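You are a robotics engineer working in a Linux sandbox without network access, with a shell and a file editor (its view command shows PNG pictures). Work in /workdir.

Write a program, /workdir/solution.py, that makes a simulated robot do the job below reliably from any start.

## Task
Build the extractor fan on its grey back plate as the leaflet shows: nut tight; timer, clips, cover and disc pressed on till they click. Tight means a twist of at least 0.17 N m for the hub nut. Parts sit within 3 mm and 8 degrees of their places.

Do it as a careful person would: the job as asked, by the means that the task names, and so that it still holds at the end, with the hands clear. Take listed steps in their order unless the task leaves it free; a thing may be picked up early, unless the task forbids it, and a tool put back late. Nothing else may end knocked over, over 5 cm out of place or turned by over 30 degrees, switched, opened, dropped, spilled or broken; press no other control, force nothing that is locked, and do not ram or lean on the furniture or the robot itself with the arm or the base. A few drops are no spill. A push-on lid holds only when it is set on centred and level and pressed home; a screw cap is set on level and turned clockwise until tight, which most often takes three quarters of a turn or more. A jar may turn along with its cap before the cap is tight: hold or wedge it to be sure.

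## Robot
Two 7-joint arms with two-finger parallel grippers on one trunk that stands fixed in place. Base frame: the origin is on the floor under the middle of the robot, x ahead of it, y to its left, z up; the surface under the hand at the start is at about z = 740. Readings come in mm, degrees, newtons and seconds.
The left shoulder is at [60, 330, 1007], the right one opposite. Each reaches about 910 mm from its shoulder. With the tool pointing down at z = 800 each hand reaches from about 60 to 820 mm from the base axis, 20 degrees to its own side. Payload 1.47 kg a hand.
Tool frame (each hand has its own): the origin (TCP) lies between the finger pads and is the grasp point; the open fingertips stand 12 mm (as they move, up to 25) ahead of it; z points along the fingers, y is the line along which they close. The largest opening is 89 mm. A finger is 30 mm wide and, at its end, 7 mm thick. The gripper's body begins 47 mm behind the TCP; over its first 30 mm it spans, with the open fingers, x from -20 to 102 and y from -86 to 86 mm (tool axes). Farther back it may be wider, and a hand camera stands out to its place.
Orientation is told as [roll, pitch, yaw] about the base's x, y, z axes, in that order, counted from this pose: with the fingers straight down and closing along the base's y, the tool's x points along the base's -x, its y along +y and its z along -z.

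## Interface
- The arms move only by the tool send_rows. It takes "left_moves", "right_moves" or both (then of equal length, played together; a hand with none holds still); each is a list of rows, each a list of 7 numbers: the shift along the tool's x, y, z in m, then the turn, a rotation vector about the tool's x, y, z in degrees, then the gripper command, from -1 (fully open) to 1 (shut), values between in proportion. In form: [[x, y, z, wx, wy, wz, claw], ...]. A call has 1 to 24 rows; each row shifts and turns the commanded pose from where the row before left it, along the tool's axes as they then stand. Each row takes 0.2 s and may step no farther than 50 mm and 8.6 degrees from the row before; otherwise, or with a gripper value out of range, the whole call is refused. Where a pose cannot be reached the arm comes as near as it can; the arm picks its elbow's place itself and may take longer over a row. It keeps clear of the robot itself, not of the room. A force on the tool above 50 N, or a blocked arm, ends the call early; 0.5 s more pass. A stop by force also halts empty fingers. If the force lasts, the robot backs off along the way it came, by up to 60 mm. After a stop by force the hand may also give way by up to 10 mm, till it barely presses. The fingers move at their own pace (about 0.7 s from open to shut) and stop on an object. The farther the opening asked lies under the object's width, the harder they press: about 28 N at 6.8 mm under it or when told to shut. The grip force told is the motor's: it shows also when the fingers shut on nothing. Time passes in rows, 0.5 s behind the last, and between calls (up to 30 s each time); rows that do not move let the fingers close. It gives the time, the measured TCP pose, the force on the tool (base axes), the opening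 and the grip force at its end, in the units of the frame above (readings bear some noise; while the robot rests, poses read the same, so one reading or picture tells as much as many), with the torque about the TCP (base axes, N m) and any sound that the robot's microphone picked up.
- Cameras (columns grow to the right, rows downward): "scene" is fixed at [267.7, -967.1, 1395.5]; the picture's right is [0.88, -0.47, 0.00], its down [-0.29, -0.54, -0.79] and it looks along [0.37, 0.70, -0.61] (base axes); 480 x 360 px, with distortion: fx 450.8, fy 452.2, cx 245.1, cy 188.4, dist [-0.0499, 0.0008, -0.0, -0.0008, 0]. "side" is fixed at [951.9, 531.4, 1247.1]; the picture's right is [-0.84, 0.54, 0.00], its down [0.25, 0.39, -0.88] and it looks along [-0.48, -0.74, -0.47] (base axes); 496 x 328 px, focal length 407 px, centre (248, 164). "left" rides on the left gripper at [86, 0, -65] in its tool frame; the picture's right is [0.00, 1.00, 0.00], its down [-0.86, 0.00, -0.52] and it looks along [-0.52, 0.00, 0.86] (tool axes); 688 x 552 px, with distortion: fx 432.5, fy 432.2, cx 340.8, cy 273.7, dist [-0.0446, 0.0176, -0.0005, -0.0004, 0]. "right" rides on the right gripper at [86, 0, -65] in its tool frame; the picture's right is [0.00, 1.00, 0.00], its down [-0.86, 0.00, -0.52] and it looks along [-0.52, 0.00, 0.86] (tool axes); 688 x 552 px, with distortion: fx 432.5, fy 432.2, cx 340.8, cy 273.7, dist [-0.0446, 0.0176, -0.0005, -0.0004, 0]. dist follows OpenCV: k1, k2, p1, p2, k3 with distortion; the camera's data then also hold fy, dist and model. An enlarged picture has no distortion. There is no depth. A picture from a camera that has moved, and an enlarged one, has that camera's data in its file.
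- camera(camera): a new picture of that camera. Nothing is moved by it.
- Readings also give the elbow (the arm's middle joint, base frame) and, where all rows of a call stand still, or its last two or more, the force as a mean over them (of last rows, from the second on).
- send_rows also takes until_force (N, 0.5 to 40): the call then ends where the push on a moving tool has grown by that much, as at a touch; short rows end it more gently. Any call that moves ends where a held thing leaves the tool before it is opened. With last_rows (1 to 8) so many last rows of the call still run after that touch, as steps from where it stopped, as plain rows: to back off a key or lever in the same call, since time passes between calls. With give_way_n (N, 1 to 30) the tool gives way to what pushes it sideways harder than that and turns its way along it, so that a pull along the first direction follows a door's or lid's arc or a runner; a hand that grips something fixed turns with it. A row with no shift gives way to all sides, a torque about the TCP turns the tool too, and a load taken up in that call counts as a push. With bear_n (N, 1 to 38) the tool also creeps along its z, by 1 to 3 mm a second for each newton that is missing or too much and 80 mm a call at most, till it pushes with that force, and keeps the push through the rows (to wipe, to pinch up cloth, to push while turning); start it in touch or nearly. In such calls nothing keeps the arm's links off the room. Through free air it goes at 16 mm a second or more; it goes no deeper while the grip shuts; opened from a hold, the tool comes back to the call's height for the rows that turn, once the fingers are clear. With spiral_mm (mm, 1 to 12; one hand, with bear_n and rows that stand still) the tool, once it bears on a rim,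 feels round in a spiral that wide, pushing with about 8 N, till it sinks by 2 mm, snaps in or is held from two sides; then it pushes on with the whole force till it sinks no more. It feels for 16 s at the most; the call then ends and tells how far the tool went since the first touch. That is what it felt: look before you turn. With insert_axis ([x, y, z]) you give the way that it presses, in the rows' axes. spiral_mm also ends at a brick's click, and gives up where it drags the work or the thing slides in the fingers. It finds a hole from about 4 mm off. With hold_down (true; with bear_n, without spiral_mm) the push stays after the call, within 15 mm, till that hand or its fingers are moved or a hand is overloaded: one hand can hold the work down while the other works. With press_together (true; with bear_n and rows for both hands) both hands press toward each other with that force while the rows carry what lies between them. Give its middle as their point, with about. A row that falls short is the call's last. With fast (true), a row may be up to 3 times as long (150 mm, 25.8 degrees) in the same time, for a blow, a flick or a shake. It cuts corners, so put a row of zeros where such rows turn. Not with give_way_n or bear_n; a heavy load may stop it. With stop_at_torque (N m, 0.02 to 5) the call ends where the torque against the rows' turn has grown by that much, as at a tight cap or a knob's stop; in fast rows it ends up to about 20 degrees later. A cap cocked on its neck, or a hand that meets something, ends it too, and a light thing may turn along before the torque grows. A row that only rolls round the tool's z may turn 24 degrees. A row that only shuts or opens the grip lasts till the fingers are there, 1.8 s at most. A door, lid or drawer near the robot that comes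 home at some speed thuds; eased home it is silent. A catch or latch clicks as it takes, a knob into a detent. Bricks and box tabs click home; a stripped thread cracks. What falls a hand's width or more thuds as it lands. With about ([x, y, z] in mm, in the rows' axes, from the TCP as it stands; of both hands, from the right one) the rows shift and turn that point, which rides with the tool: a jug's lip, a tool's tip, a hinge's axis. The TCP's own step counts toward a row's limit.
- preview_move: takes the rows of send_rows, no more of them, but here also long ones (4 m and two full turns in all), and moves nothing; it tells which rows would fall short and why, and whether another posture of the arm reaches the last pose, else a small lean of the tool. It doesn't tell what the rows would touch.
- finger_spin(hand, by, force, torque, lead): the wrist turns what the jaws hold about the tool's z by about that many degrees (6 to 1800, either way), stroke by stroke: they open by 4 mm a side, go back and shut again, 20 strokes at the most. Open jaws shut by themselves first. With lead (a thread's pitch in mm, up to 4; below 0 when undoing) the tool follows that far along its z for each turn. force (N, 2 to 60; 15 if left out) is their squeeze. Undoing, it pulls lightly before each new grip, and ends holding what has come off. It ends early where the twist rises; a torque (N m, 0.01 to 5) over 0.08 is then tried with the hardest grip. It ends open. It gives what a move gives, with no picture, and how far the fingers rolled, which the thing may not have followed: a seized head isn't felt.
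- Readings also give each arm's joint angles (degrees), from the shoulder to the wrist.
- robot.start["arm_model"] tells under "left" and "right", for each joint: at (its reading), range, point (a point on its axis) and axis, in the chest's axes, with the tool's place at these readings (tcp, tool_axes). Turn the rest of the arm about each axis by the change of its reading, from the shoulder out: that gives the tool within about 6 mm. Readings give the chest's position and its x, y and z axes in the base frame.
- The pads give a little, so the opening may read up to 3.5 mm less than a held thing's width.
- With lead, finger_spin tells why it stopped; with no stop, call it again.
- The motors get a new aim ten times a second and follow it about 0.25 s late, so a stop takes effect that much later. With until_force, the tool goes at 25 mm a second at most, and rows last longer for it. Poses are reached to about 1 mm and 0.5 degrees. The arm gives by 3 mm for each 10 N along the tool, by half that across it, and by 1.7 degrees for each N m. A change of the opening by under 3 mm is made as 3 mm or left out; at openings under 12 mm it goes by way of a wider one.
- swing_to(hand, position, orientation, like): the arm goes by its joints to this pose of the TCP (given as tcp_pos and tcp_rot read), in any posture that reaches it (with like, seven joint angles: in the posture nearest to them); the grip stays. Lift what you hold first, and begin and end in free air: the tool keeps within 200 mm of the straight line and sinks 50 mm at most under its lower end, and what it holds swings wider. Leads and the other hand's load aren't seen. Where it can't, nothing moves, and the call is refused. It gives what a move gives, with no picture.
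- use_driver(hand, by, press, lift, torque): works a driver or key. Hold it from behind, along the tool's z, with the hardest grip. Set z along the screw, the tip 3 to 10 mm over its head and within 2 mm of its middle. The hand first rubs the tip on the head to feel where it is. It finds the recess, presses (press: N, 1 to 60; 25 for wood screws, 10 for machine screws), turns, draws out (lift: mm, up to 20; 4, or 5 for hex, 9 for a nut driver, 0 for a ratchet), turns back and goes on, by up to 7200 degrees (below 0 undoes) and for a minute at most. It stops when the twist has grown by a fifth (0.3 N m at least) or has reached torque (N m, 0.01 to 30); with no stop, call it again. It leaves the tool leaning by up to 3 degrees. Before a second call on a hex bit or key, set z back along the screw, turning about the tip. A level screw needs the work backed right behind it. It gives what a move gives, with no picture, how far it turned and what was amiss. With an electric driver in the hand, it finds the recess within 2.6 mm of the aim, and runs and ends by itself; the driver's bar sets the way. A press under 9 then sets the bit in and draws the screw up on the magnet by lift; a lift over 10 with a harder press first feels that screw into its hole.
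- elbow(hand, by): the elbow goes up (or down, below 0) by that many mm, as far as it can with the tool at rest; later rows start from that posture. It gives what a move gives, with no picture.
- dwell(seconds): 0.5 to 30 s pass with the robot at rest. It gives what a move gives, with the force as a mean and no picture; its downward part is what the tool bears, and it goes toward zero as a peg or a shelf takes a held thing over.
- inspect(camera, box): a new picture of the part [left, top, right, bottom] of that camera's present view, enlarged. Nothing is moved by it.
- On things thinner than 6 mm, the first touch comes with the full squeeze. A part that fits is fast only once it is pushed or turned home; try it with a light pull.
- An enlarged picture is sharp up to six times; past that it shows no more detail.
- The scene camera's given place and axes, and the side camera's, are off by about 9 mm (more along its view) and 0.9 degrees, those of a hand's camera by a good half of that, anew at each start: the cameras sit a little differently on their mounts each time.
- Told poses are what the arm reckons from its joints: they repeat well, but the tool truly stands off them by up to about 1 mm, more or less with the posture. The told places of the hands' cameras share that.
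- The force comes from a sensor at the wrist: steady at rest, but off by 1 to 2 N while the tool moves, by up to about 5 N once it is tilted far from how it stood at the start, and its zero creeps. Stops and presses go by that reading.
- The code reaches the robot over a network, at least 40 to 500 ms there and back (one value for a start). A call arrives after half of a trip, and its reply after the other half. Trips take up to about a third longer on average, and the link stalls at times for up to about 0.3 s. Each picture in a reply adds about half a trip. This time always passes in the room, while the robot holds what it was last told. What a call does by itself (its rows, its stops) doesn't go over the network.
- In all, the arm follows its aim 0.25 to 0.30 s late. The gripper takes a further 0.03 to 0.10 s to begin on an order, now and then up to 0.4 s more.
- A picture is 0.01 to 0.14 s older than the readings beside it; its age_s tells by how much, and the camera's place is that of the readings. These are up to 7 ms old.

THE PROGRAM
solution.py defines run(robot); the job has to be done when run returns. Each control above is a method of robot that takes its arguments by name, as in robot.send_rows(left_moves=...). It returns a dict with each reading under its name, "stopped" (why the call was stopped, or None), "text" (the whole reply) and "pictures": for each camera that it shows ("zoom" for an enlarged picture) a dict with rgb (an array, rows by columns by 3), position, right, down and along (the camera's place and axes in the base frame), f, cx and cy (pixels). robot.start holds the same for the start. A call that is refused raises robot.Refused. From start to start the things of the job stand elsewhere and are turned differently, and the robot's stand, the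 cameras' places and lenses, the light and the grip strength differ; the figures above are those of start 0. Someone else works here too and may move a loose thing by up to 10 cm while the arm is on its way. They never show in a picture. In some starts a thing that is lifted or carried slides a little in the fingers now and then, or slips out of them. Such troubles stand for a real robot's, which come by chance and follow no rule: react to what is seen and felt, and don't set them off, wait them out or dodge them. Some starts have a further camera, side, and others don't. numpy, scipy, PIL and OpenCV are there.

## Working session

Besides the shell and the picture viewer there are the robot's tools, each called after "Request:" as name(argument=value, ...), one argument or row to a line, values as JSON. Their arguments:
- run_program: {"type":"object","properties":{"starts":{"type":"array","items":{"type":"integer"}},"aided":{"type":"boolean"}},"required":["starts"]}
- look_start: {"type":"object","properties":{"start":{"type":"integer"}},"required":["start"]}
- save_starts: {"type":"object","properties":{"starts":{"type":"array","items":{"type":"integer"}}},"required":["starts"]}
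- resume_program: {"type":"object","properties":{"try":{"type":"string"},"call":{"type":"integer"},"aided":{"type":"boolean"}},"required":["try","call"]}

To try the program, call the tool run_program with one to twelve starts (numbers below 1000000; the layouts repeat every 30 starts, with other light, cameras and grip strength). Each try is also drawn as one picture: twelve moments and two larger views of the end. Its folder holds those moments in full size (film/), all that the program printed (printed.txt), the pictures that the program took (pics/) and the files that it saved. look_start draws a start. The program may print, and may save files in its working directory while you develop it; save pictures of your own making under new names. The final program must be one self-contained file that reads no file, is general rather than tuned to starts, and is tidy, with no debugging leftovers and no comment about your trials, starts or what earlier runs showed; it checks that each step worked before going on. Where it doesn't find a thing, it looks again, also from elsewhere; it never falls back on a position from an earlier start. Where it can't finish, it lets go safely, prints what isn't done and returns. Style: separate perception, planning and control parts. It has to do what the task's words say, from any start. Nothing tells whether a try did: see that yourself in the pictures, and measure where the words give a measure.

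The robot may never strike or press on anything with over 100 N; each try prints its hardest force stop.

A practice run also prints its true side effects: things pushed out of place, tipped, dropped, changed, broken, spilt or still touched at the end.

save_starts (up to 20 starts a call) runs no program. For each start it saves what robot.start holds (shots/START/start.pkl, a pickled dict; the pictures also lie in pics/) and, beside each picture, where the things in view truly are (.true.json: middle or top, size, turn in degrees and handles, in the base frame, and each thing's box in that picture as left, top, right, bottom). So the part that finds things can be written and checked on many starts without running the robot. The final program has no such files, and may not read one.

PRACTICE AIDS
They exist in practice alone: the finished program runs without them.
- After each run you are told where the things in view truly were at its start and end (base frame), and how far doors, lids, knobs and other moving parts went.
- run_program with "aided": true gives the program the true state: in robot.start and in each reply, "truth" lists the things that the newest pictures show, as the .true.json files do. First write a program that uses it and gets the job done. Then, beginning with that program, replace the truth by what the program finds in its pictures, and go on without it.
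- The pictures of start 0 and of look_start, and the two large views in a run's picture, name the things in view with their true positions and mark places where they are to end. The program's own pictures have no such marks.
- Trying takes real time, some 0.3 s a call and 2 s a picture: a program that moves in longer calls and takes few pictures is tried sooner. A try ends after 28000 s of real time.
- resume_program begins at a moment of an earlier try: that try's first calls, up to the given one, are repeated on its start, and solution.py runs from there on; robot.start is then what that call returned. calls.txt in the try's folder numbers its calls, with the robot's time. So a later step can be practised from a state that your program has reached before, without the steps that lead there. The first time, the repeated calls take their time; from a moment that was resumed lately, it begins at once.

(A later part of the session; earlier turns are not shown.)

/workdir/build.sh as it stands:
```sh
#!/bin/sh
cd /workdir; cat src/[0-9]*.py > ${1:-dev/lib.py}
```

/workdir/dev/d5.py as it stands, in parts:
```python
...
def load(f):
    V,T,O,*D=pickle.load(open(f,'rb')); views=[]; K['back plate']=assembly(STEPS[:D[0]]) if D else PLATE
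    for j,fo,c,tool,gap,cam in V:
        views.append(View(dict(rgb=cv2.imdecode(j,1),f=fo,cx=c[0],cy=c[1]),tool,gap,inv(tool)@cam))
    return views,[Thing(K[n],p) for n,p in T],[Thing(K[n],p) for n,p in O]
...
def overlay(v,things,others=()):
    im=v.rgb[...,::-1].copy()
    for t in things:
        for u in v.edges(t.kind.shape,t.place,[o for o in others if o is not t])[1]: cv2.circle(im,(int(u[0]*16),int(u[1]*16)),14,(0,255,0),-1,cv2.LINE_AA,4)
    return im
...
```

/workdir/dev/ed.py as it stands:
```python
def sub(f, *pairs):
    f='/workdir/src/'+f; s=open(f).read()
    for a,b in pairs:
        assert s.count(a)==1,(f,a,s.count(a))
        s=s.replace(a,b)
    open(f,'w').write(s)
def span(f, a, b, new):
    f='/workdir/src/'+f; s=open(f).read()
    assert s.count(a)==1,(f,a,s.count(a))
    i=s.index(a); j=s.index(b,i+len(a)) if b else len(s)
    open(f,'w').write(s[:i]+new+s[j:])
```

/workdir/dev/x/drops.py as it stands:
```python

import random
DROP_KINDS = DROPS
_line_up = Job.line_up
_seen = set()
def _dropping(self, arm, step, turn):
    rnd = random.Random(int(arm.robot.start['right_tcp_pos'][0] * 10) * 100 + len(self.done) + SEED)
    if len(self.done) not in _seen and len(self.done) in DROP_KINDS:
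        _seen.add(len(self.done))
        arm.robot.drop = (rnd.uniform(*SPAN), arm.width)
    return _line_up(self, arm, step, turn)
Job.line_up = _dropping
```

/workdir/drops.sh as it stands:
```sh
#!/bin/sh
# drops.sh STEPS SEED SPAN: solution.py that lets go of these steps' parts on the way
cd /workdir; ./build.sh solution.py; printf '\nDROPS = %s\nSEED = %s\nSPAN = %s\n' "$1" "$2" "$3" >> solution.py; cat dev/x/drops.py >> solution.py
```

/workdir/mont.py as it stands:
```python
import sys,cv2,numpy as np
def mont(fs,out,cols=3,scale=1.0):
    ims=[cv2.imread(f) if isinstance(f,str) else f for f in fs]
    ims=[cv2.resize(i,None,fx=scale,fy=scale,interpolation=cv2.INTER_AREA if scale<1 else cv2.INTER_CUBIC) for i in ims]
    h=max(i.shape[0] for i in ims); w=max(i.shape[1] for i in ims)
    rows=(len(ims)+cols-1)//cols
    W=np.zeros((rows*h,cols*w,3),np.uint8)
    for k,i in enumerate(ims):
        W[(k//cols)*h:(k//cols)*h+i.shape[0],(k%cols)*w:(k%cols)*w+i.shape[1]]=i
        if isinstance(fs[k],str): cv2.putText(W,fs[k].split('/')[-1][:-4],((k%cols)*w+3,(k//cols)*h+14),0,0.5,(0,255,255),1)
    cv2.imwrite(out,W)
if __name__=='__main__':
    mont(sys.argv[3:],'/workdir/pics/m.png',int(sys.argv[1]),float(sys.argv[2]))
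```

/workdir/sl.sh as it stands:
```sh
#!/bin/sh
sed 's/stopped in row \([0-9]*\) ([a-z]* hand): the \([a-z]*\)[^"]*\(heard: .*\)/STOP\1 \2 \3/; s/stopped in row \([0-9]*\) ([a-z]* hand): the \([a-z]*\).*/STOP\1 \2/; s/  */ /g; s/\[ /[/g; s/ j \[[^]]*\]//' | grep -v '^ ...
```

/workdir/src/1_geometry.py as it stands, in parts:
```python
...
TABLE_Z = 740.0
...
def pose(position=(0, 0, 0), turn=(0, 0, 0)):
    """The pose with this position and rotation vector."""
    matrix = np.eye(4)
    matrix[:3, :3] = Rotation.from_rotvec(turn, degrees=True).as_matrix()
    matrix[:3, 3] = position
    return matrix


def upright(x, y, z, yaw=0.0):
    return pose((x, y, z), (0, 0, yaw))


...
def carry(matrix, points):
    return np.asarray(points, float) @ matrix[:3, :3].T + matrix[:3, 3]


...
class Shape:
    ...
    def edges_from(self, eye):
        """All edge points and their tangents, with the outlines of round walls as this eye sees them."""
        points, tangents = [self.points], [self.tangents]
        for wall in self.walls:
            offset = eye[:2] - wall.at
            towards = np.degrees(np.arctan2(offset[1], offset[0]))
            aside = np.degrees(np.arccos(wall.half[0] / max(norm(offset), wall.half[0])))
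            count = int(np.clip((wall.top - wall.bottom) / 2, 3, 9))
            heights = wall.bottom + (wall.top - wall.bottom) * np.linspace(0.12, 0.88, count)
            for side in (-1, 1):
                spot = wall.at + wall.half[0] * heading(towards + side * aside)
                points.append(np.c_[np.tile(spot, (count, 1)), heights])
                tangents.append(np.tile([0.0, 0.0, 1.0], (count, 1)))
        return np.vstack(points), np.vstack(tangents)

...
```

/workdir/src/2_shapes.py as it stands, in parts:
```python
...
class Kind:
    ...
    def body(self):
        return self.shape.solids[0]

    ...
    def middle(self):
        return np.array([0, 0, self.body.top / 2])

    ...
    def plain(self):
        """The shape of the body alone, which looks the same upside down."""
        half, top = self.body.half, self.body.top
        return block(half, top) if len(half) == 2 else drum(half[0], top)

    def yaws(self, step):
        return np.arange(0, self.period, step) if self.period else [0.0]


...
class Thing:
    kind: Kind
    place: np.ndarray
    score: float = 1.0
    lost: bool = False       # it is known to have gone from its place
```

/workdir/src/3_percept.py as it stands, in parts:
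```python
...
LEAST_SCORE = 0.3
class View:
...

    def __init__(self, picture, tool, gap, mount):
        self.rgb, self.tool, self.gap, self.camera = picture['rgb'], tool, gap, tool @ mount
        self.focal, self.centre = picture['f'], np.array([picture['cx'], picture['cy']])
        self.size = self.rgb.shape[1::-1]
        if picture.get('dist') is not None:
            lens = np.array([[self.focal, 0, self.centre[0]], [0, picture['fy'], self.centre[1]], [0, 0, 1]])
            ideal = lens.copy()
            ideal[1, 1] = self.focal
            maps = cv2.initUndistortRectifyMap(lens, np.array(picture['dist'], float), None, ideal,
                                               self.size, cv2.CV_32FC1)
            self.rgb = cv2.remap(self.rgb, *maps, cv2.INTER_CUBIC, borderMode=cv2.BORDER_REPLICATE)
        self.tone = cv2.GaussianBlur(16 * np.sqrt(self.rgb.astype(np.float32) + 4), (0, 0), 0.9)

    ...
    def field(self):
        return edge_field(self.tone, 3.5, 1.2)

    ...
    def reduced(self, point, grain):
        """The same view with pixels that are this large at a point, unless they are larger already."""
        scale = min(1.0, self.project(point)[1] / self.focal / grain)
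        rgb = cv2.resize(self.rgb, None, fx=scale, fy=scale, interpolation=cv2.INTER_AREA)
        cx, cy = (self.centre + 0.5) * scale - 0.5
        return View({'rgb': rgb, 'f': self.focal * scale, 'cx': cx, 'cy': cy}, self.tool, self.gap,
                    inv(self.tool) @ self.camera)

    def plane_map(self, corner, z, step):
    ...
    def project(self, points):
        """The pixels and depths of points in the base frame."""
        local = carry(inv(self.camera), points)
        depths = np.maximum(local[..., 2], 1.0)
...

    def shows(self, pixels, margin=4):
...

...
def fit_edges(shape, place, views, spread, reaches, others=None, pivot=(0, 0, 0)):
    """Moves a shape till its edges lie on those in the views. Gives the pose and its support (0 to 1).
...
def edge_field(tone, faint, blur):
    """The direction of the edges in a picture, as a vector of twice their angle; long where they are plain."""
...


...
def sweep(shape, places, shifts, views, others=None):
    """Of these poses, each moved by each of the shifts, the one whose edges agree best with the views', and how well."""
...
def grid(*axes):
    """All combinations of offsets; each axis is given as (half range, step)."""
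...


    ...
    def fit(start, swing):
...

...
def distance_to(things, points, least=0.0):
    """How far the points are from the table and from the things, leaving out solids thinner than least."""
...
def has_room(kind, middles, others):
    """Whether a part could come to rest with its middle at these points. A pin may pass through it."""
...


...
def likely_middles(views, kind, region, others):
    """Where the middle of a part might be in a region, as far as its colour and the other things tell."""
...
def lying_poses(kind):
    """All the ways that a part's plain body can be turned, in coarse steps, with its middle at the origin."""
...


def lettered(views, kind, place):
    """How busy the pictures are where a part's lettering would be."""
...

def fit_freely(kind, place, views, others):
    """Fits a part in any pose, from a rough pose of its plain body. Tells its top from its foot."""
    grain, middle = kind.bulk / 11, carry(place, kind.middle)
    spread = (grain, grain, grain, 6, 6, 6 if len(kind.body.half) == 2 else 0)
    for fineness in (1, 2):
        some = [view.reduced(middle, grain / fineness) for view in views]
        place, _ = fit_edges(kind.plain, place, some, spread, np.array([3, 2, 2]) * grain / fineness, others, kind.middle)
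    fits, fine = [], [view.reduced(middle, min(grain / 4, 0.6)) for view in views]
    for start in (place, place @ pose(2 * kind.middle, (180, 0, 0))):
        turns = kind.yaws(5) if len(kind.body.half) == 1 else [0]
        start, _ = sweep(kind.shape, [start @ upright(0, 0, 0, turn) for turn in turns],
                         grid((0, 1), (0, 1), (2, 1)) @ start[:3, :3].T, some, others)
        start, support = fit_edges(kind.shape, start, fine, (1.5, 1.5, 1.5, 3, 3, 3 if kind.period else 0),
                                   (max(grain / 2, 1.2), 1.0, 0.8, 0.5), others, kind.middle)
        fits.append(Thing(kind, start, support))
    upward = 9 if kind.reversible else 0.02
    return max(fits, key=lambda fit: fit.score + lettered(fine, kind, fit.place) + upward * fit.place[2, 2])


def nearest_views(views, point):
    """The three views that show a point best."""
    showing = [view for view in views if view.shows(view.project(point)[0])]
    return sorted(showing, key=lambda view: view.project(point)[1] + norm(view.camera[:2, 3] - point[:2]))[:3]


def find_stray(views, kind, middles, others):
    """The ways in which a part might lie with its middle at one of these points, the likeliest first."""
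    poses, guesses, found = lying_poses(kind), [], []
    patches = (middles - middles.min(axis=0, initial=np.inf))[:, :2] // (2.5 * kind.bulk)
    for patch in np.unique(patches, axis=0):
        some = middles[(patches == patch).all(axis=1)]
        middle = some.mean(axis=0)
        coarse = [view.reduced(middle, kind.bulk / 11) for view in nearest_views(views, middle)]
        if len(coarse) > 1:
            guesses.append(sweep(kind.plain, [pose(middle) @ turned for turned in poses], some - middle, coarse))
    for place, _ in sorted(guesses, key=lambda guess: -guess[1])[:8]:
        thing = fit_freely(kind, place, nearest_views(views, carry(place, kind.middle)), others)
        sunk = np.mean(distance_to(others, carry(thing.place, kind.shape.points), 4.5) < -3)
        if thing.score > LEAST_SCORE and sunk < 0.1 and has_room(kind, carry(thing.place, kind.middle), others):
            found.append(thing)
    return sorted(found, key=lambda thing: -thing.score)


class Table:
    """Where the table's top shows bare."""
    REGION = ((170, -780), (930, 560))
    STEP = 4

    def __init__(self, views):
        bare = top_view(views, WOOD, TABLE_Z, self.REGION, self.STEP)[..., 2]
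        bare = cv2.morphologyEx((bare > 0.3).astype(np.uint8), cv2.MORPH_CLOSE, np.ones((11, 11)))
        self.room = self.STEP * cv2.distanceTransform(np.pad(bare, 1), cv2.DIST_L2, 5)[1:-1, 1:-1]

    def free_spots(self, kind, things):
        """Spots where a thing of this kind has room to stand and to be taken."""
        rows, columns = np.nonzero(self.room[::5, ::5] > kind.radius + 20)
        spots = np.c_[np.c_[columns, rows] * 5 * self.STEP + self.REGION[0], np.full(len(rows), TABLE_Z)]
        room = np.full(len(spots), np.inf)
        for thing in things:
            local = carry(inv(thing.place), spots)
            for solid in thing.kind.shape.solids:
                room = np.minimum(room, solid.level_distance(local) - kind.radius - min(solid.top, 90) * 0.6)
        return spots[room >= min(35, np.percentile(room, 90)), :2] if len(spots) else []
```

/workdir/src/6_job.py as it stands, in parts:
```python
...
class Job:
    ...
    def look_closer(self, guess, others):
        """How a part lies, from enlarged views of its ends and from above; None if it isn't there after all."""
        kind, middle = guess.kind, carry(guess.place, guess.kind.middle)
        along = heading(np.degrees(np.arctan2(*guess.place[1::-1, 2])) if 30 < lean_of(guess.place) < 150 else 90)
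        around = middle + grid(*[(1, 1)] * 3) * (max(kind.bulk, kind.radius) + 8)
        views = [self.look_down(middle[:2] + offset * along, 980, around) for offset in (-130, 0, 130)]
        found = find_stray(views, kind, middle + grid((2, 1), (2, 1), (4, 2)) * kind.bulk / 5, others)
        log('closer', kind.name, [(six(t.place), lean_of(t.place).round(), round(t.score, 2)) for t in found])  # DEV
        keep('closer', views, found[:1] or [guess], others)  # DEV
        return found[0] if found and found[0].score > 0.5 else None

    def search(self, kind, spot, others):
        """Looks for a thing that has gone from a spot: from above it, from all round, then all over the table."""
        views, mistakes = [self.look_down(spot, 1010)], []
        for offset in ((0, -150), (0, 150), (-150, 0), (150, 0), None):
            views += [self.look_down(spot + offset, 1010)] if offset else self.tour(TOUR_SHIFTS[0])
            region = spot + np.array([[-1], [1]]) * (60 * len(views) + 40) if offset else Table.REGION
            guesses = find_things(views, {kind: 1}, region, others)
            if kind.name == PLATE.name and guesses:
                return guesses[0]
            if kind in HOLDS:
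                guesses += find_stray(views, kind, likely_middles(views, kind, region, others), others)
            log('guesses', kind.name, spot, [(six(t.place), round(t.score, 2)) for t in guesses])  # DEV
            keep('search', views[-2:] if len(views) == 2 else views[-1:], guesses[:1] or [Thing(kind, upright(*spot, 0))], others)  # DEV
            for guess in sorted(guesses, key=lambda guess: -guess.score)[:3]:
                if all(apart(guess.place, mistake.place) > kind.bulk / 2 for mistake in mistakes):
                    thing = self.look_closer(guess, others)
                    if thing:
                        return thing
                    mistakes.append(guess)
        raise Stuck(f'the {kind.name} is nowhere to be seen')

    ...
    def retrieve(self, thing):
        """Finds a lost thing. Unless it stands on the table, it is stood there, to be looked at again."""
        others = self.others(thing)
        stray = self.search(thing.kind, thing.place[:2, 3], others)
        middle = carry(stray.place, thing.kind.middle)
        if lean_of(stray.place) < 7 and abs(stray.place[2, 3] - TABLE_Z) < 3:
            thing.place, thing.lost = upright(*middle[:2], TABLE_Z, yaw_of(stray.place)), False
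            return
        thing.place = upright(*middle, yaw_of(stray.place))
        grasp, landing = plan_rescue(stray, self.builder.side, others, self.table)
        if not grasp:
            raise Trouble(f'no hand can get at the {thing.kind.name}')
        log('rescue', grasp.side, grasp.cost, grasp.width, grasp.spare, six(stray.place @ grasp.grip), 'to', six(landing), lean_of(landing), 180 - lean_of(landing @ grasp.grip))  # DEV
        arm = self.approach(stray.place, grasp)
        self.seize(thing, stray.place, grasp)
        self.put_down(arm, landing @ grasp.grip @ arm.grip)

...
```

View /workdir/pics/m.png

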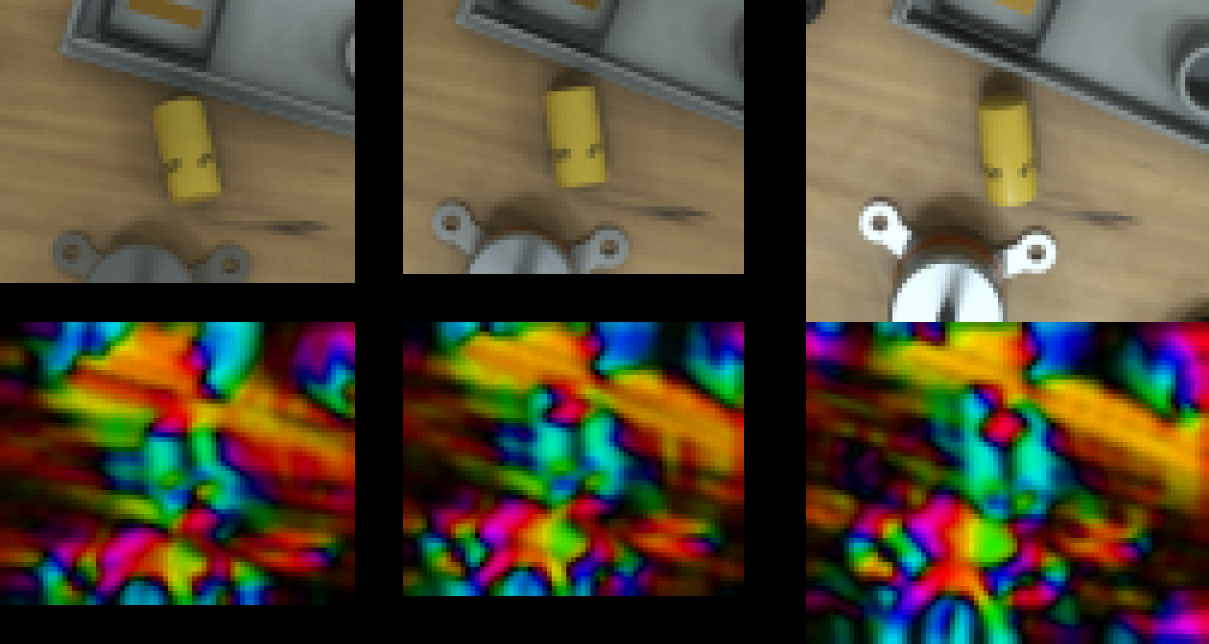

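```bash
cd /workdir; python3 - <<'P'
import sys; sys.path.insert(0,'dev'); from ed import *
sub('1_geometry.py', ("count = int(np.clip((wall.top - wall.bottom) / 2, 3, 9))", "count = int(np.clip((wall.top - wall.bottom) / 2, 3, 18))"))
sub('3_percept.py',
 ("""    def __init__(self, picture, tool, gap, mount):
        self.rgb, self.tool, self.gap, self.camera = picture['rgb'], tool, gap, tool @ mount
""","""    def __init__(self, picture, tool, gap, mount, faint=3.5):
        self.rgb, self.tool, self.gap, self.camera = picture['rgb'], tool, gap, tool @ mount
        self.faint = faint     # edges of a lesser slope count for little
"""),
 ("return edge_field(self.tone, 3.5, 1.2)", "return edge_field(self.tone, self.faint, 1.2)"),
 ("inv(self.tool) @ self.camera)\n", "inv(self.tool) @ self.camera, 6.0)\n"))
span('3_percept.py', 'def fit_freely', 'class Table', '''def nearest_views(views, point):
    """The three views that show a point best."""
    showing = [view for view in views if view.shows(view.project(point)[0])]
    return sorted(showing, key=lambda view: view.project(point)[1] + norm(view.camera[:2, 3] - point[:2]))[:3]


def distinct(things, count):
    """The best few of these guesses at a part, leaving out those that are much like a better one."""
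    kept = []
    for thing in sorted(things, key=lambda thing: -thing.score):
        if len(kept) < count and not any(norm(thing.middle - other.middle) < thing.kind.bulk / 2
                                         and abs(thing.place[:3, 2] @ other.place[:3, 2]) > 0.9 for other in kept):
            kept.append(thing)
    return kept


def rough_guesses(views, kind, middles):
    """For each way that a part's plain body can be turned, the best of these middles, which lie close together."""
    centre = middles.mean(axis=0)
    coarse = [view.reduced(centre, kind.bulk / 11) for view in nearest_views(views, centre)]
    for turned in lying_poses(kind) if len(coarse) > 1 else ():
        lowest = middles[:, 2] + carry(turned, kind.plain.points)[:, 2].min()
        shifts = middles[lowest > TABLE_Z - kind.bulk / 4] - centre
        if len(shifts):
            yield Thing(kind, *sweep(kind.plain, [pose(centre) @ turned], shifts, coarse))


def fit_body(guess, views, others):
    """Fits a part's plain body from a rough guess."""
    kind, place, grain = guess.kind, guess.place, guess.kind.bulk / 11
    for size in (grain, grain / 2, grain / 3):
        some = [view.reduced(guess.middle, size) for view in nearest_views(views, guess.middle)]
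        place, support = fit_edges(kind.plain, place, some, (grain, grain, grain, 6, 6, 6 * (len(kind.body.half) - 1)),
                                   np.array([3, 2, 2]) * size, others, kind.middle)
    return Thing(kind, place, support)


def fit_whole(guess, views, others):
    """Fits a part from the pose of its plain body, telling its top from its foot."""
    kind, grain, fits = guess.kind, guess.kind.bulk / 11, []
    coarse, fine = ([view.reduced(guess.middle, size) for view in nearest_views(views, guess.middle)]
                    for size in (grain / 2, min(grain / 4, 0.6)))
    for start in (guess.place, guess.place @ pose(2 * kind.middle, (180, 0, 0))):
        turns = kind.yaws(5) if len(kind.body.half) == 1 else [0]
        start, _ = sweep(kind.shape, [start @ upright(0, 0, 0, turn) for turn in turns],
                         grid((0, 1), (0, 1), (2, 1)) @ start[:3, :3].T, coarse, others)
        fits.append(Thing(kind, *fit_edges(kind.shape, start, fine, (1.5, 1.5, 1.5, 3, 3, 3 if kind.period else 0),
                                           (max(grain / 2, 1.2), 1.0, 0.8, 0.5), others, kind.middle)))
    upward = 9 if kind.reversible else 0.02
    return max(fits, key=lambda fit: fit.score + lettered(fine, kind, fit.place) + upward * fit.place[2, 2])


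def find_stray(views, kind, region, others):
    """The ways in which a part might stand, lean or lie in a region, the likeliest first."""
    middles, guesses = likely_middles(views, kind, region, others), []
    patches = (middles[:, :2] - region[0]) // (2.5 * kind.bulk)
    for patch in np.unique(patches, axis=0):
        guesses += distinct(rough_guesses(views, kind, middles[(patches == patch).all(axis=1)]), 5)
    bodies = [fit_body(guess, views, others) for guess in distinct(guesses, 30)]
    fits = [fit_whole(body, views, others) for body in distinct(bodies, 6)]
    return distinct([fit for fit in fits if fit.score > LEAST_SCORE and has_room(kind, fit.middle, others)
                     and np.mean(distance_to(others, carry(fit.place, kind.shape.points), 4.5) < -3) < 0.1], 3)


''')
sub('2_shapes.py', ("    lost: bool = False       # it is known to have gone from its place\n", "    lost: bool = False       # it is known to have gone from its place\n\n    @property\n    def middle(self):\n        return carry(self.place, self.kind.middle)\n"))
sub('6_job.py',
 ("kind, middle = guess.kind, carry(guess.place, guess.kind.middle)", "kind, middle = guess.kind, guess.middle"),
 ("found = find_stray(views, kind, middle + grid((2, 1), (2, 1), (4, 2)) * kind.bulk / 5, others)", "found = find_stray(views, kind, middle[:2] + np.array([[-1.2], [1.2]]) * kind.bulk, others)"),
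 ("find_stray(views, kind, likely_middles(views, kind, region, others), others)", "find_stray(views, kind, region, others)"),
 ("        middle = carry(stray.place, thing.kind.middle)\n", "        middle = stray.middle\n"))
P
cat dev/ed.py; ./build.sh; cd dev; cat > d15.py <<'P'
from d5 import *
import sys,time
def desc(t): return '%s z%s %.2f'%(t.middle.round(1),t.place[:3,2].round(2),t.score)
def closer(f,show=True,verbose=False):
    V,T,O=load(f); g=T[0]; kind=g.kind; t0=time.time()
    ff=lib.fit_body
    def spy(g,views,others):
        t=ff(g,views,others)
        if verbose: print('  ',desc(g),'->',desc(t))
        return t
    lib.fit_body=spy
    F=find_stray(V,kind,g.middle[:2]+np.array([[-1.2],[1.2]])*kind.bulk,O); lib.fit_body=ff
    print(f[8:-4],kind.name,'%.1fs'%(time.time()-t0),' | '.join(map(desc,F)))
    if show: mont([overlay(v,F[:1] or T,O) for v in V],'../pics/m.png',3,.7)
    return V,T,O,F
def search(run,ks,verbose=False):
    V=[]
    for k in ks:
        v,T,O=load(f'../runs/{run}/k{k:03d}.pkl'); V+=v
    kind=T[0].kind; spot=V[0].camera[:2,3]; t0=time.time()
    F=find_stray(V,kind,spot+np.array([[-1],[1]])*(60*len(V)+40),O)
    print(run,ks,kind.name,'%.1fs'%(time.time()-t0),' | '.join(map(desc,F)))
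if __name__=='__main__':
    for f in sys.argv[1:]: closer('../runs/'+f+'.pkl',verbose=True)
P
python3 d15.py 037_start7/k005 037_start7/k007; python3 -c "
from d15 import *
search('037_start7',[3]);search('037_start7',[3,4]);search('037_start7',[3,4,6])"
```

```text
def sub(f, *pairs):
    f='/workdir/src/'+f; s=open(f).read()
    for a,b in pairs:
        assert s.count(a)==1,(f,a,s.count(a))
        s=s.replace(a,b)
    open(f,'w').write(s)
def span(f, a, b, new):
    f='/workdir/src/'+f; s=open(f).read()
    assert s.count(a)==1,(f,a,s.count(a))
    i=s.index(a); j=s.index(b,i+len(a)) if b else len(s)
    open(f,'w').write(s[:i]+new+s[j:])
   [ 433.4 -248.   754. ] z[0.93 0.25 0.26] 0.39 -> [ 431.7 -248.4  751.4] z[ 0.93  0.36 -0.04] 0.73
   [ 428.9 -248.   754. ] z[-0.93 -0.25  0.26] 0.37 -> [ 431.7 -248.4  751.4] z[-0.93 -0.36  0.04] 0.72
   [ 433.4 -252.5  762.9] z[0.68 0.19 0.71] 0.32 -> [ 433.9 -249.5  762.7] z[0.82 0.21 0.54] 0.36
   [ 433.4 -248.   762.9] z[-0.63 -0.32  0.71] 0.31 -> [ 430.6 -248.6  760.5] z[-0.76 -0.28  0.58] 0.37
   [ 437.9 -248.   762.9] z[-0.2  -0.16  0.97] 0.29 -> [ 438.5 -246.7  766.9] z[-0.24 -0.15  0.96] 0.33
037_start7/k005 capacitor 2.0s [ 431.9 -248.3  751.4] z[-0.93 -0.36  0.02] 0.66 | [ 430.7 -248.6  759.5] z[ 0.77  0.29 -0.57] 0.33 | [ 433.6 -249.5  761. ] z[-0.83 -0.21 -0.52] 0.31
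   [ 431.7 -248.3  754. ] z[-0.97 -0.26  0.  ] 0.42 -> [ 431.5 -248.4  750.4] z[-0.93 -0.36  0.02] 0.73
   [ 431.7 -248.3  762.9] z[0.68 0.19 0.71] 0.38 -> [ 430.4 -249.1  762.7] z[0.65 0.24 0.72] 0.44
   [ 431.7 -248.3  754. ] z[-0.81 -0.32  0.5 ] 0.38 -> [ 432.3 -248.2  753.8] z[-0.76 -0.31  0.57] 0.55
   [ 431.7 -248.3  762.9] z[-0.43 -0.25  0.87] 0.36 -> [ 432.9 -247.9  757.2] z[-0.66 -0.26  0.7 ] 0.49
   [ 436.2 -248.3  762.9] z[0. 0. 1.] 0.35 -> [ 434.4 -248.   765. ] z[-0.05 -0.06  1.  ] 0.40
037_start7/k007 capacitor 1.9s [ 431.6 -248.4  750.4] z[-0.93 -0.36  0.03] 0.68 | [ 431.2 -248.6  755.8] z[ 0.8   0.31 -0.52] 0.42 | [ 429.8 -249.2  761.4] z[0.65 0.24 0.72] 0.34
037_start7 [3] capacitor 0.1s 
037_start7 [3, 4] capacitor 3.7s [ 431.1 -248.4  752.2] z[ 0.92  0.37 -0.11] 0.73 | [ 432.8 -246.6  758.9] z[-0.6  -0.12  0.79] 0.42
037_start7 [3, 4, 6] capacitor 3.1s [ 431.7 -248.3  751. ] z[ 0.93  0.36 -0.01] 0.71 | [ 434.3 -249.7  762.3] z[-0.83 -0.19 -0.52] 0.45 | [ 429.5 -251.4  764.4] z[-0.52 -0.06 -0.85] 0.42
```

```bash
cd /workdir; ./drops.sh "range(14)" 0 "(0.3, 0.9)"
```

```text
(no output)
```

Request:
run_program(
  starts=[7,2],
)

```text
start 7: the program ran to its end; ended at 646 s after 253 calls; force stops 0; side effects: none; picture: runs/038_start7/film.png
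truly, at the start (base frame, mm): fan back plate middle [557.0, -284.0, 755.0], turned 172.0 degrees; motor mount middle [268.0, 248.0, 745.0], turned -137.0 degrees; motor mount middle [468.0, -149.0, 745.0], turned 152.0 degrees; motor mount middle [424.0, 60.0, 745.0], turned -46.0 degrees; fan motor middle [357.0, -241.0, 773.0], turned -176.0 degrees; impeller middle [451.0, -47.0, 753.0], turned 74.0 degrees; draught shutter middle [263.0, -175.0, 750.0], turned 173.0 degrees; capacitor middle [358.0, -123.0, 760.0], turned -159.0 degrees; push clip middle [265.0, -241.0, 747.0], turned 35.0 degrees; push clip middle [460.0, 175.0, 747.0], turned -47.0 degrees; push clip middle [384.0, 233.0, 747.0], turned -73.0 degrees; hub nut middle [299.0, -92.0, 746.0], turned -177.0 degrees; timer module middle [448.0, 239.0, 752.0], turned -10.0 degrees; grille cover middle [444.0, -557.0, 791.0], turned -65.0 degrees; trim disc middle [353.0, -365.0, 749.0], turned -166.0 degrees
truly, at the end (base frame, mm): fan back plate middle [553.0, -339.0, 755.0], turned 172.0 degrees; motor mount middle [268.0, 248.0, 745.0], turned -137.0 degrees; motor mount middle [468.0, -149.0, 745.0], turned 152.0 degrees; motor mount middle [424.0, 60.0, 745.0], turned -46.0 degrees; fan motor middle [357.0, -241.0, 773.0], turned -176.0 degrees; impeller middle [451.0, -47.0, 753.0], turned 74.0 degrees; draught shutter middle [263.0, -175.0, 750.0], turned 173.0 degrees; capacitor middle [549.0, -132.0, 751.0], turned 113.0 degrees; push clip middle [265.0, -241.0, 747.0], turned 35.0 degrees; push clip middle [460.0, 175.0, 747.0], turned -47.0 degrees; push clip middle [384.0, 233.0, 747.0], turned -73.0 degrees; hub nut middle [299.0, -92.0, 746.0], turned -177.0 degrees; timer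 module middle [448.0, 239.0, 752.0], turned -10.0 degrees; grille cover middle [444.0, -557.0, 791.0], turned -65.0 degrees; trim disc middle [353.0, -365.0, 749.0], turned -166.0 degrees
Stopped: the right hand did not get there: None.
Not done: capacitor, timer, shutter, mount, mount, mount, motor, clip, clip, clip, impeller, nut, cover, disc

start 2: the program ran to its end; ended at 359 s after 174 calls; force stops 0; side effects: none; picture: runs/038_start2/film.png
truly, at the start (base frame, mm): fan back plate middle [467.0, -213.0, 755.0], turned 4.0 degrees; motor mount middle [585.0, 137.0, 745.0], turned -56.0 degrees; motor mount middle [499.0, 226.0, 745.0], turned 22.0 degrees; motor mount middle [521.0, -76.0, 745.0], turned 98.0 degrees; fan motor middle [583.0, 21.0, 773.0], turned 148.0 degrees; impeller middle [485.0, 316.0, 753.0], turned 165.0 degrees; draught shutter middle [298.0, 217.0, 750.0], turned 35.0 degrees; capacitor middle [481.0, -60.0, 760.0], turned 122.0 degrees; push clip middle [421.0, 55.0, 747.0], turned -82.0 degrees; push clip middle [557.0, -70.0, 747.0], turned -123.0 degrees; push clip middle [321.0, 153.0, 747.0], turned -100.0 degrees; hub nut middle [393.0, 123.0, 746.0], turned -19.0 degrees; timer module middle [645.0, 183.0, 752.0], turned -168.0 degrees; grille cover middle [609.0, -530.0, 791.0], turned 102.0 degrees; trim disc middle [408.0, -429.0, 749.0], turned 99.0 degrees; leaflet middle [783.0, -41.0, 873.0], turned -92.0 degrees
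truly, at the end (base frame, mm): fan back plate middle [467.0, -213.0, 755.0], turned 4.0 degrees; motor mount middle [585.0, 137.0, 745.0], turned -56.0 degrees; motor mount middle [499.0, 226.0, 745.0], turned 22.0 degrees; motor mount middle [521.0, -76.0, 745.0], turned 98.0 degrees; fan motor middle [583.0, 21.0, 773.0], turned 148.0 degrees; impeller middle [485.0, 316.0, 753.0], turned 165.0 degrees; draught shutter middle [298.0, 217.0, 750.0], turned 35.0 degrees; capacitor middle [471.0, -40.0, 760.0], turned 98.0 degrees; push clip middle [421.0, 55.0, 747.0], turned -82.0 degrees; push clip middle [557.0, -70.0, 747.0], turned -123.0 degrees; hub nut middle [393.0, 123.0, 746.0], turned -19.0 degrees; timer module middle [645.0, 183.0, 752.0], turned -168.0 degrees; grille cover middle [609.0, -530.0, 791.0], turned 102.0 degrees; trim disc middle [408.0, -429.0, 749.0], turned 99.0 degrees
Stopped: the robot refused a move: it found no way there; nothing moved.
Not done: capacitor, timer, shutter, mount, mount, mount, motor, clip, clip, clip, impeller, nut, cover, disc
```

```bash
cd /workdir; ./rec.sh 038
```

```text
## /workdir/runs/038_start2 Stopped: the robot refused a move: it found no way there; nothing moved. Not done: capacitor, timer, shutter, mount, mount, mount, motor, clip, clip, clip, impeller, nut, cover, disc 
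 |capac@53
  DROP !!slip!! g[(532,-149,786,0.74),(534,-163,777,0.43)] C[(532,-149,787,L146,0.62),(533,-159,768,L85,0.33)]k4 R(right c18.6 w22 s12 lean65 pitch57) g[(453,-57,751,0.79),(440,-66,750,0.47)] C[(453,-58,751,L88,0.67)]k6 R(right c3.1 w22 s12 lean19 pitch57) g[(450,-60,740,0.65),(450,-60,779,0.8)] C[(450,-60,778,L179,0.66)]k8 R(right c36.7 w22 s12 lean97 pitch57) g[(447,-56,750,0.76),(461,-60,780,0.36)] C[(480,-34,753,L94,0.62),(450,-53,766,L122,0.45)]k10 R(left c2.1 w22 s12 lean13 pitch57) !!a part does not come to stand!! !!the robot refused a move: it found no way there; nothing moved!! !!the robot refused a move: it found no way there; nothing moved!! !!the robot refused a move: it found no way there; nothing moved!! !!the robot refused a move: it found no way there; nothing moved!! end@359
## /workdir/runs/038_start7 Stopped: the right hand did not get there: None. Not done: capacitor, timer, shutter, mount, mount, mount, motor, clip, clip, clip, impeller, nut, cover, disc 
 |capac@67
  DROP !!slip!! g[(441,-312,740,0.32),(438,-282,751,0.53)] C[(437,-279,750,L88,0.66),(437,-314,749,L51,0.35)]k4 R(right c29.5 w40 s12 lean90 pitch0) g[(356,-156,739,0.3),(372,-172,751,0.76)] C[(372,-172,749,L88,0.72),(363,-157,781,L155,0.45)]k6 R(right c2.1 w22 s12 lean7 pitch57) g[(527,-139,740,0.66),(527,-139,778,0.7)] C[(527,-140,779,L179,0.53)]k8 R(right c36.8 w22 s12 lean97 pitch57) g[(559,-137,739,0.31),(529,-138,751,0.79)] C[(529,-139,751,L92,0.7),(562,-126,774,L130,0.4)]k10 R(right c2.3 w22 s12 lean11 pitch57) !!the right hand did not get there: None!! g[(560,-136,739,0.33),(566,-123,753,0.78)] C[(528,-139,754,L95,0.59),(562,-126,776,L131,0.4)]k12 R(right c2.1 w22 s12 lean13 pitch57) !!the right hand did not get there: None!! g[(561,-137,739,0.31),(566,-123,751,0.8)] C[(529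,-139,751,L91,0.58),(561,-125,772,L131,0.36)]k14 R(right c2.2 w22 s12 lean9 pitch57) !!the right hand did not get there: None!! g[(560,-137,740,0.32),(566,-124,753,0.79)] C[(529,-139,750,L91,0.68),(562,-126,775,L132,0.39)]k16 R(right c2.2 w22 s12 lean9 pitch57) !!the right hand did not get there: None!! g[(560,-136,739,0.31),(566,-123,752,0.8)] C[(529,-139,750,L90,0.68),(563,-125,743,L51,0.42)]k18 R(right c2.1 w22 s12 lean9 pitch57) !!the right hand did not get there: None!! end@645
```

```bash
cd /workdir; python3 mont.py 2 0.42 runs/038_start7/k00[468]_closer*.jpg runs/038_start7/k010_closer*.jpg runs/038_start2/k00[468]_closer*.jpg runs/038_start2/k010_closer*.jpg
```

```text
(no output)
```

View /workdir/pics/m.png

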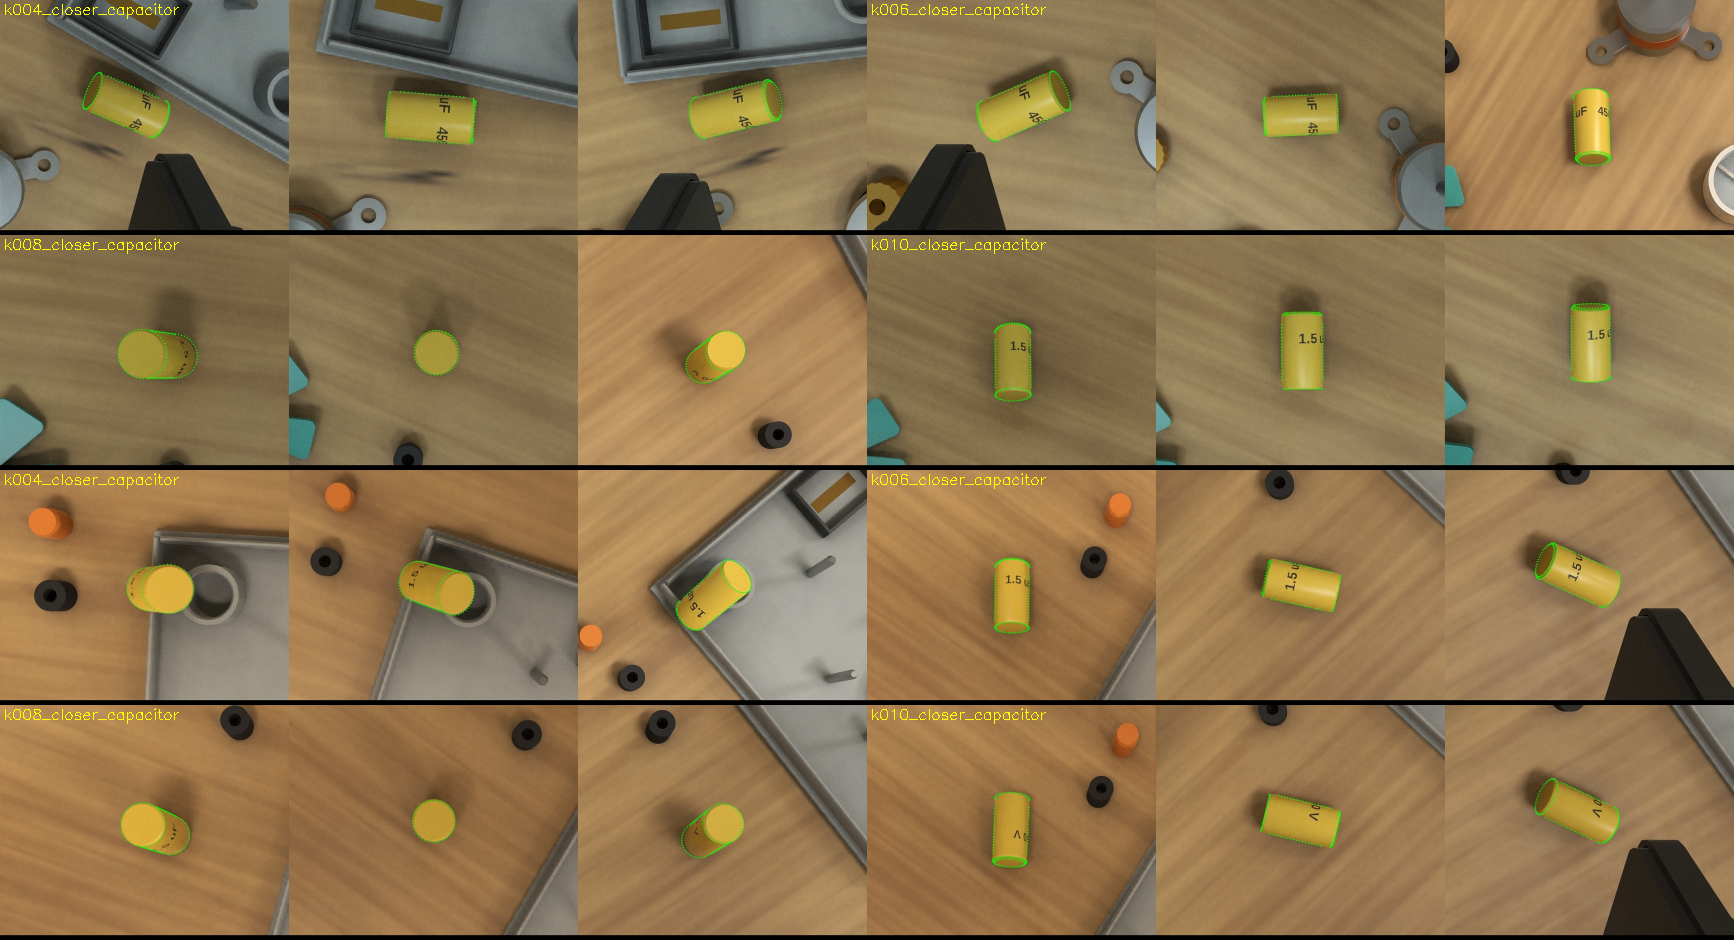

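```bash
cd /workdir/dev; cat > d16.py <<'P'
from d15 import *
for f in ('038_start7/k004','038_start7/k006','038_start7/k010','038_start2/k006','038_start2/k010','038_start2/k008'):
    V,T,O=load('../runs/'+f+'.pkl'); t=T[0]; k=t.kind
    v=V[1]; print(f,'top px',v.project(carry(t.place,(0,0,40)))[0].round(),'foot px',v.project(t.place[:3,3])[0].round(), end=' ')
    fine=[x.reduced(t.middle,.5) for x in V]
    print([round(float(lettered(fine,k,p)),2) for p in (t.place,t.place@pose(2*k.middle,(180,0,0)))])
P
python3 d16.py; grep -A14 '^rescue' ../runs/038_start2/log.txt | sed -n 16,32p | ../sl.sh 200; grep -B3 -A3 -m1 'refused' ../runs/038_start2/log.txt | cut -c1-250;  grep -B4 -A1 -m1 'did not get' ../runs/038_start7/log.txt | cut -c1-330
```

```text
038_start7/k004 top px [440. 289.] foot px [238. 272.] [1.07, 1.03]
038_start7/k006 top px [257. 278.] foot px [429. 269.] [1.25, 1.2]
038_start7/k010 top px [347. 187.] foot px [349. 365.] [1.21, 1.07]
038_start2/k006 top px [261. 256.] foot px [428. 293.] [1.33, 1.22]
038_start2/k010 top px [427. 296.] foot px [260. 256.] [1.16, 1.01]
038_start2/k008 top px [343. 277.] foot px [345. 276.] [0.58, 0.66]
--
rescue right 3.09 22 12 [471.4 -45.77 772.68 167.56 52.35 -17.61] to [450. -60. 743.65 -10.37 16.35 4.59] 19.36 57.0
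 . 208.7 l [299.2 399.9 1059.4] [0.3 0. 179.9] F [-0.1 0.1 -0.1] T 0.01 g 88.8 0.1
 . 213.0 r [471.5 -45.6 827.1] [0. -12.1 -145.4] F [-0.5 -0.2 -0.2] T 0.02 g 34.0 0.1
 . 214.2 r [471.4 -46.2 811.5] [0. -12. -145.4] F [-0.3 0.2 0.3] T 0.03 g 34.0 0.1
 . 216.4 r [471.2 -45.4 772.6] [0. -11.9 -145.4] F [-0.6 0.2 0.1] T 0.03 g 34.0 0.0
at grasp [0.06 -0.42 0.07 0.02 0.1 0.1 ]
 . 217.6 r [471.5 -45.9 772.5] [0. -12. -145.4] F [-0.6 0.2 0.2] T 0.04 g 21.9 28.1
 . 218.8 r [471.9 -46.2 797.9] [0. -12. -145.4] F [-0.2 -0.1 -0.2] T 0.01 g 21.9 27.9
 . 222.2 r [439.9 -67.7 791.9] [-0.1 57.1 -145.4] F [-0.4 -0.2 0.1] T 0.03 g 21.9 27.9
 . 224.3 r [440.6 -67.4 771.5] [0. 57. -145.4] F [0. -0.7 1.2] T 0.06 g 21.9 27.8 STOP8 force
 . 225.6 r [439.7 -67.3 771.2] [0. 57. -145.4] F [-0.3 -0.4 0.2] T 0.06 g 30.0 0.0
 . 227.0 r [439.1 -67.2 825.9] [0.1 57. -145.3] F [-0.3 -0.7 0.4] T 0.09 g 30.0 0.0
 . 230.1 r [417.8 -82.9 1009.6] [0. 31.1 -145.4] F [-0.3 -0.2 0.3] T 0.03 g 88.3 0.0
 . 231.2 r [417.8 -83. 1009.8] [0. 31.1 -145.3] F [-0.3 -0.2 0.4] T 0.02 g 88.3 0.0
 . 233.6 r [411.8 -222.5 1009.9] [-0.1 31.1 -162.9] F [-0.1 -0.3 0.4] T 0.03 g 88.3 0.0
--
   . 348.4 l [460.9 -31.4 830.3] [ -0.2  57.  137.8] F [ 0.6 -1.8  0.7] T 0.17 g 29.7 0.0 j [-18  72  75 141  28 -69 -76]
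TROUBLE a part does not come to stand
   . 353.3 l [ 299.8  401.  1058. ] [  0.2   0.2 179.7] F [-0.1  0.4 -0.3] T 0.01 g 88.3 0.1 j [ -99   50  129  122  144  -93 -140]
TROUBLE the robot refused a move: it found no way there; nothing moved
TROUBLE the robot refused a move: it found no way there; nothing moved
TROUBLE the robot refused a move: it found no way there; nothing moved
TROUBLE the robot refused a move: it found no way there; nothing moved
keep 10 closer
rescue right 2.27 22 12 [ 553.45 -129.33  771.93  168.15   34.13  -35.74] to [ 530.   -140.    742.13  -14.59   -0.83 -141.96] 11.14 57.0
   . 373.1 r [ 299.3 -439.9 1059.3] [  0.    0.  179.9] F [-0.2  0.1 -0.1] T -0.02 g 33.7 0.0 j [ -92  -23   48  116 -163  -80  131]
   . 377.4 r [ 514.9 -177.7  869.4] [   0.2  -20.2 -157.1] F [ 0.1 -0.2 -0.6] T -0.03 g 33.7 0.0 j [-158  -63  170   42 -173  -95  173] right hand out of reach, approached as far as the arm can: row 14 (row 14: joint 6 at its end (1 is at the shoulder); short by 9.0 mm and 1.0 degrees)
TROUBLE the right hand did not get there: None
   . 381.9 r [ 299.8 -439.2 1059.8] [  -0.3   -0.1 -180. ] F [-0.2 -0.2 -0.5] T -0.02 g 88.8 0.1 j [ -93  -23   49  116 -162  -81  131]
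```

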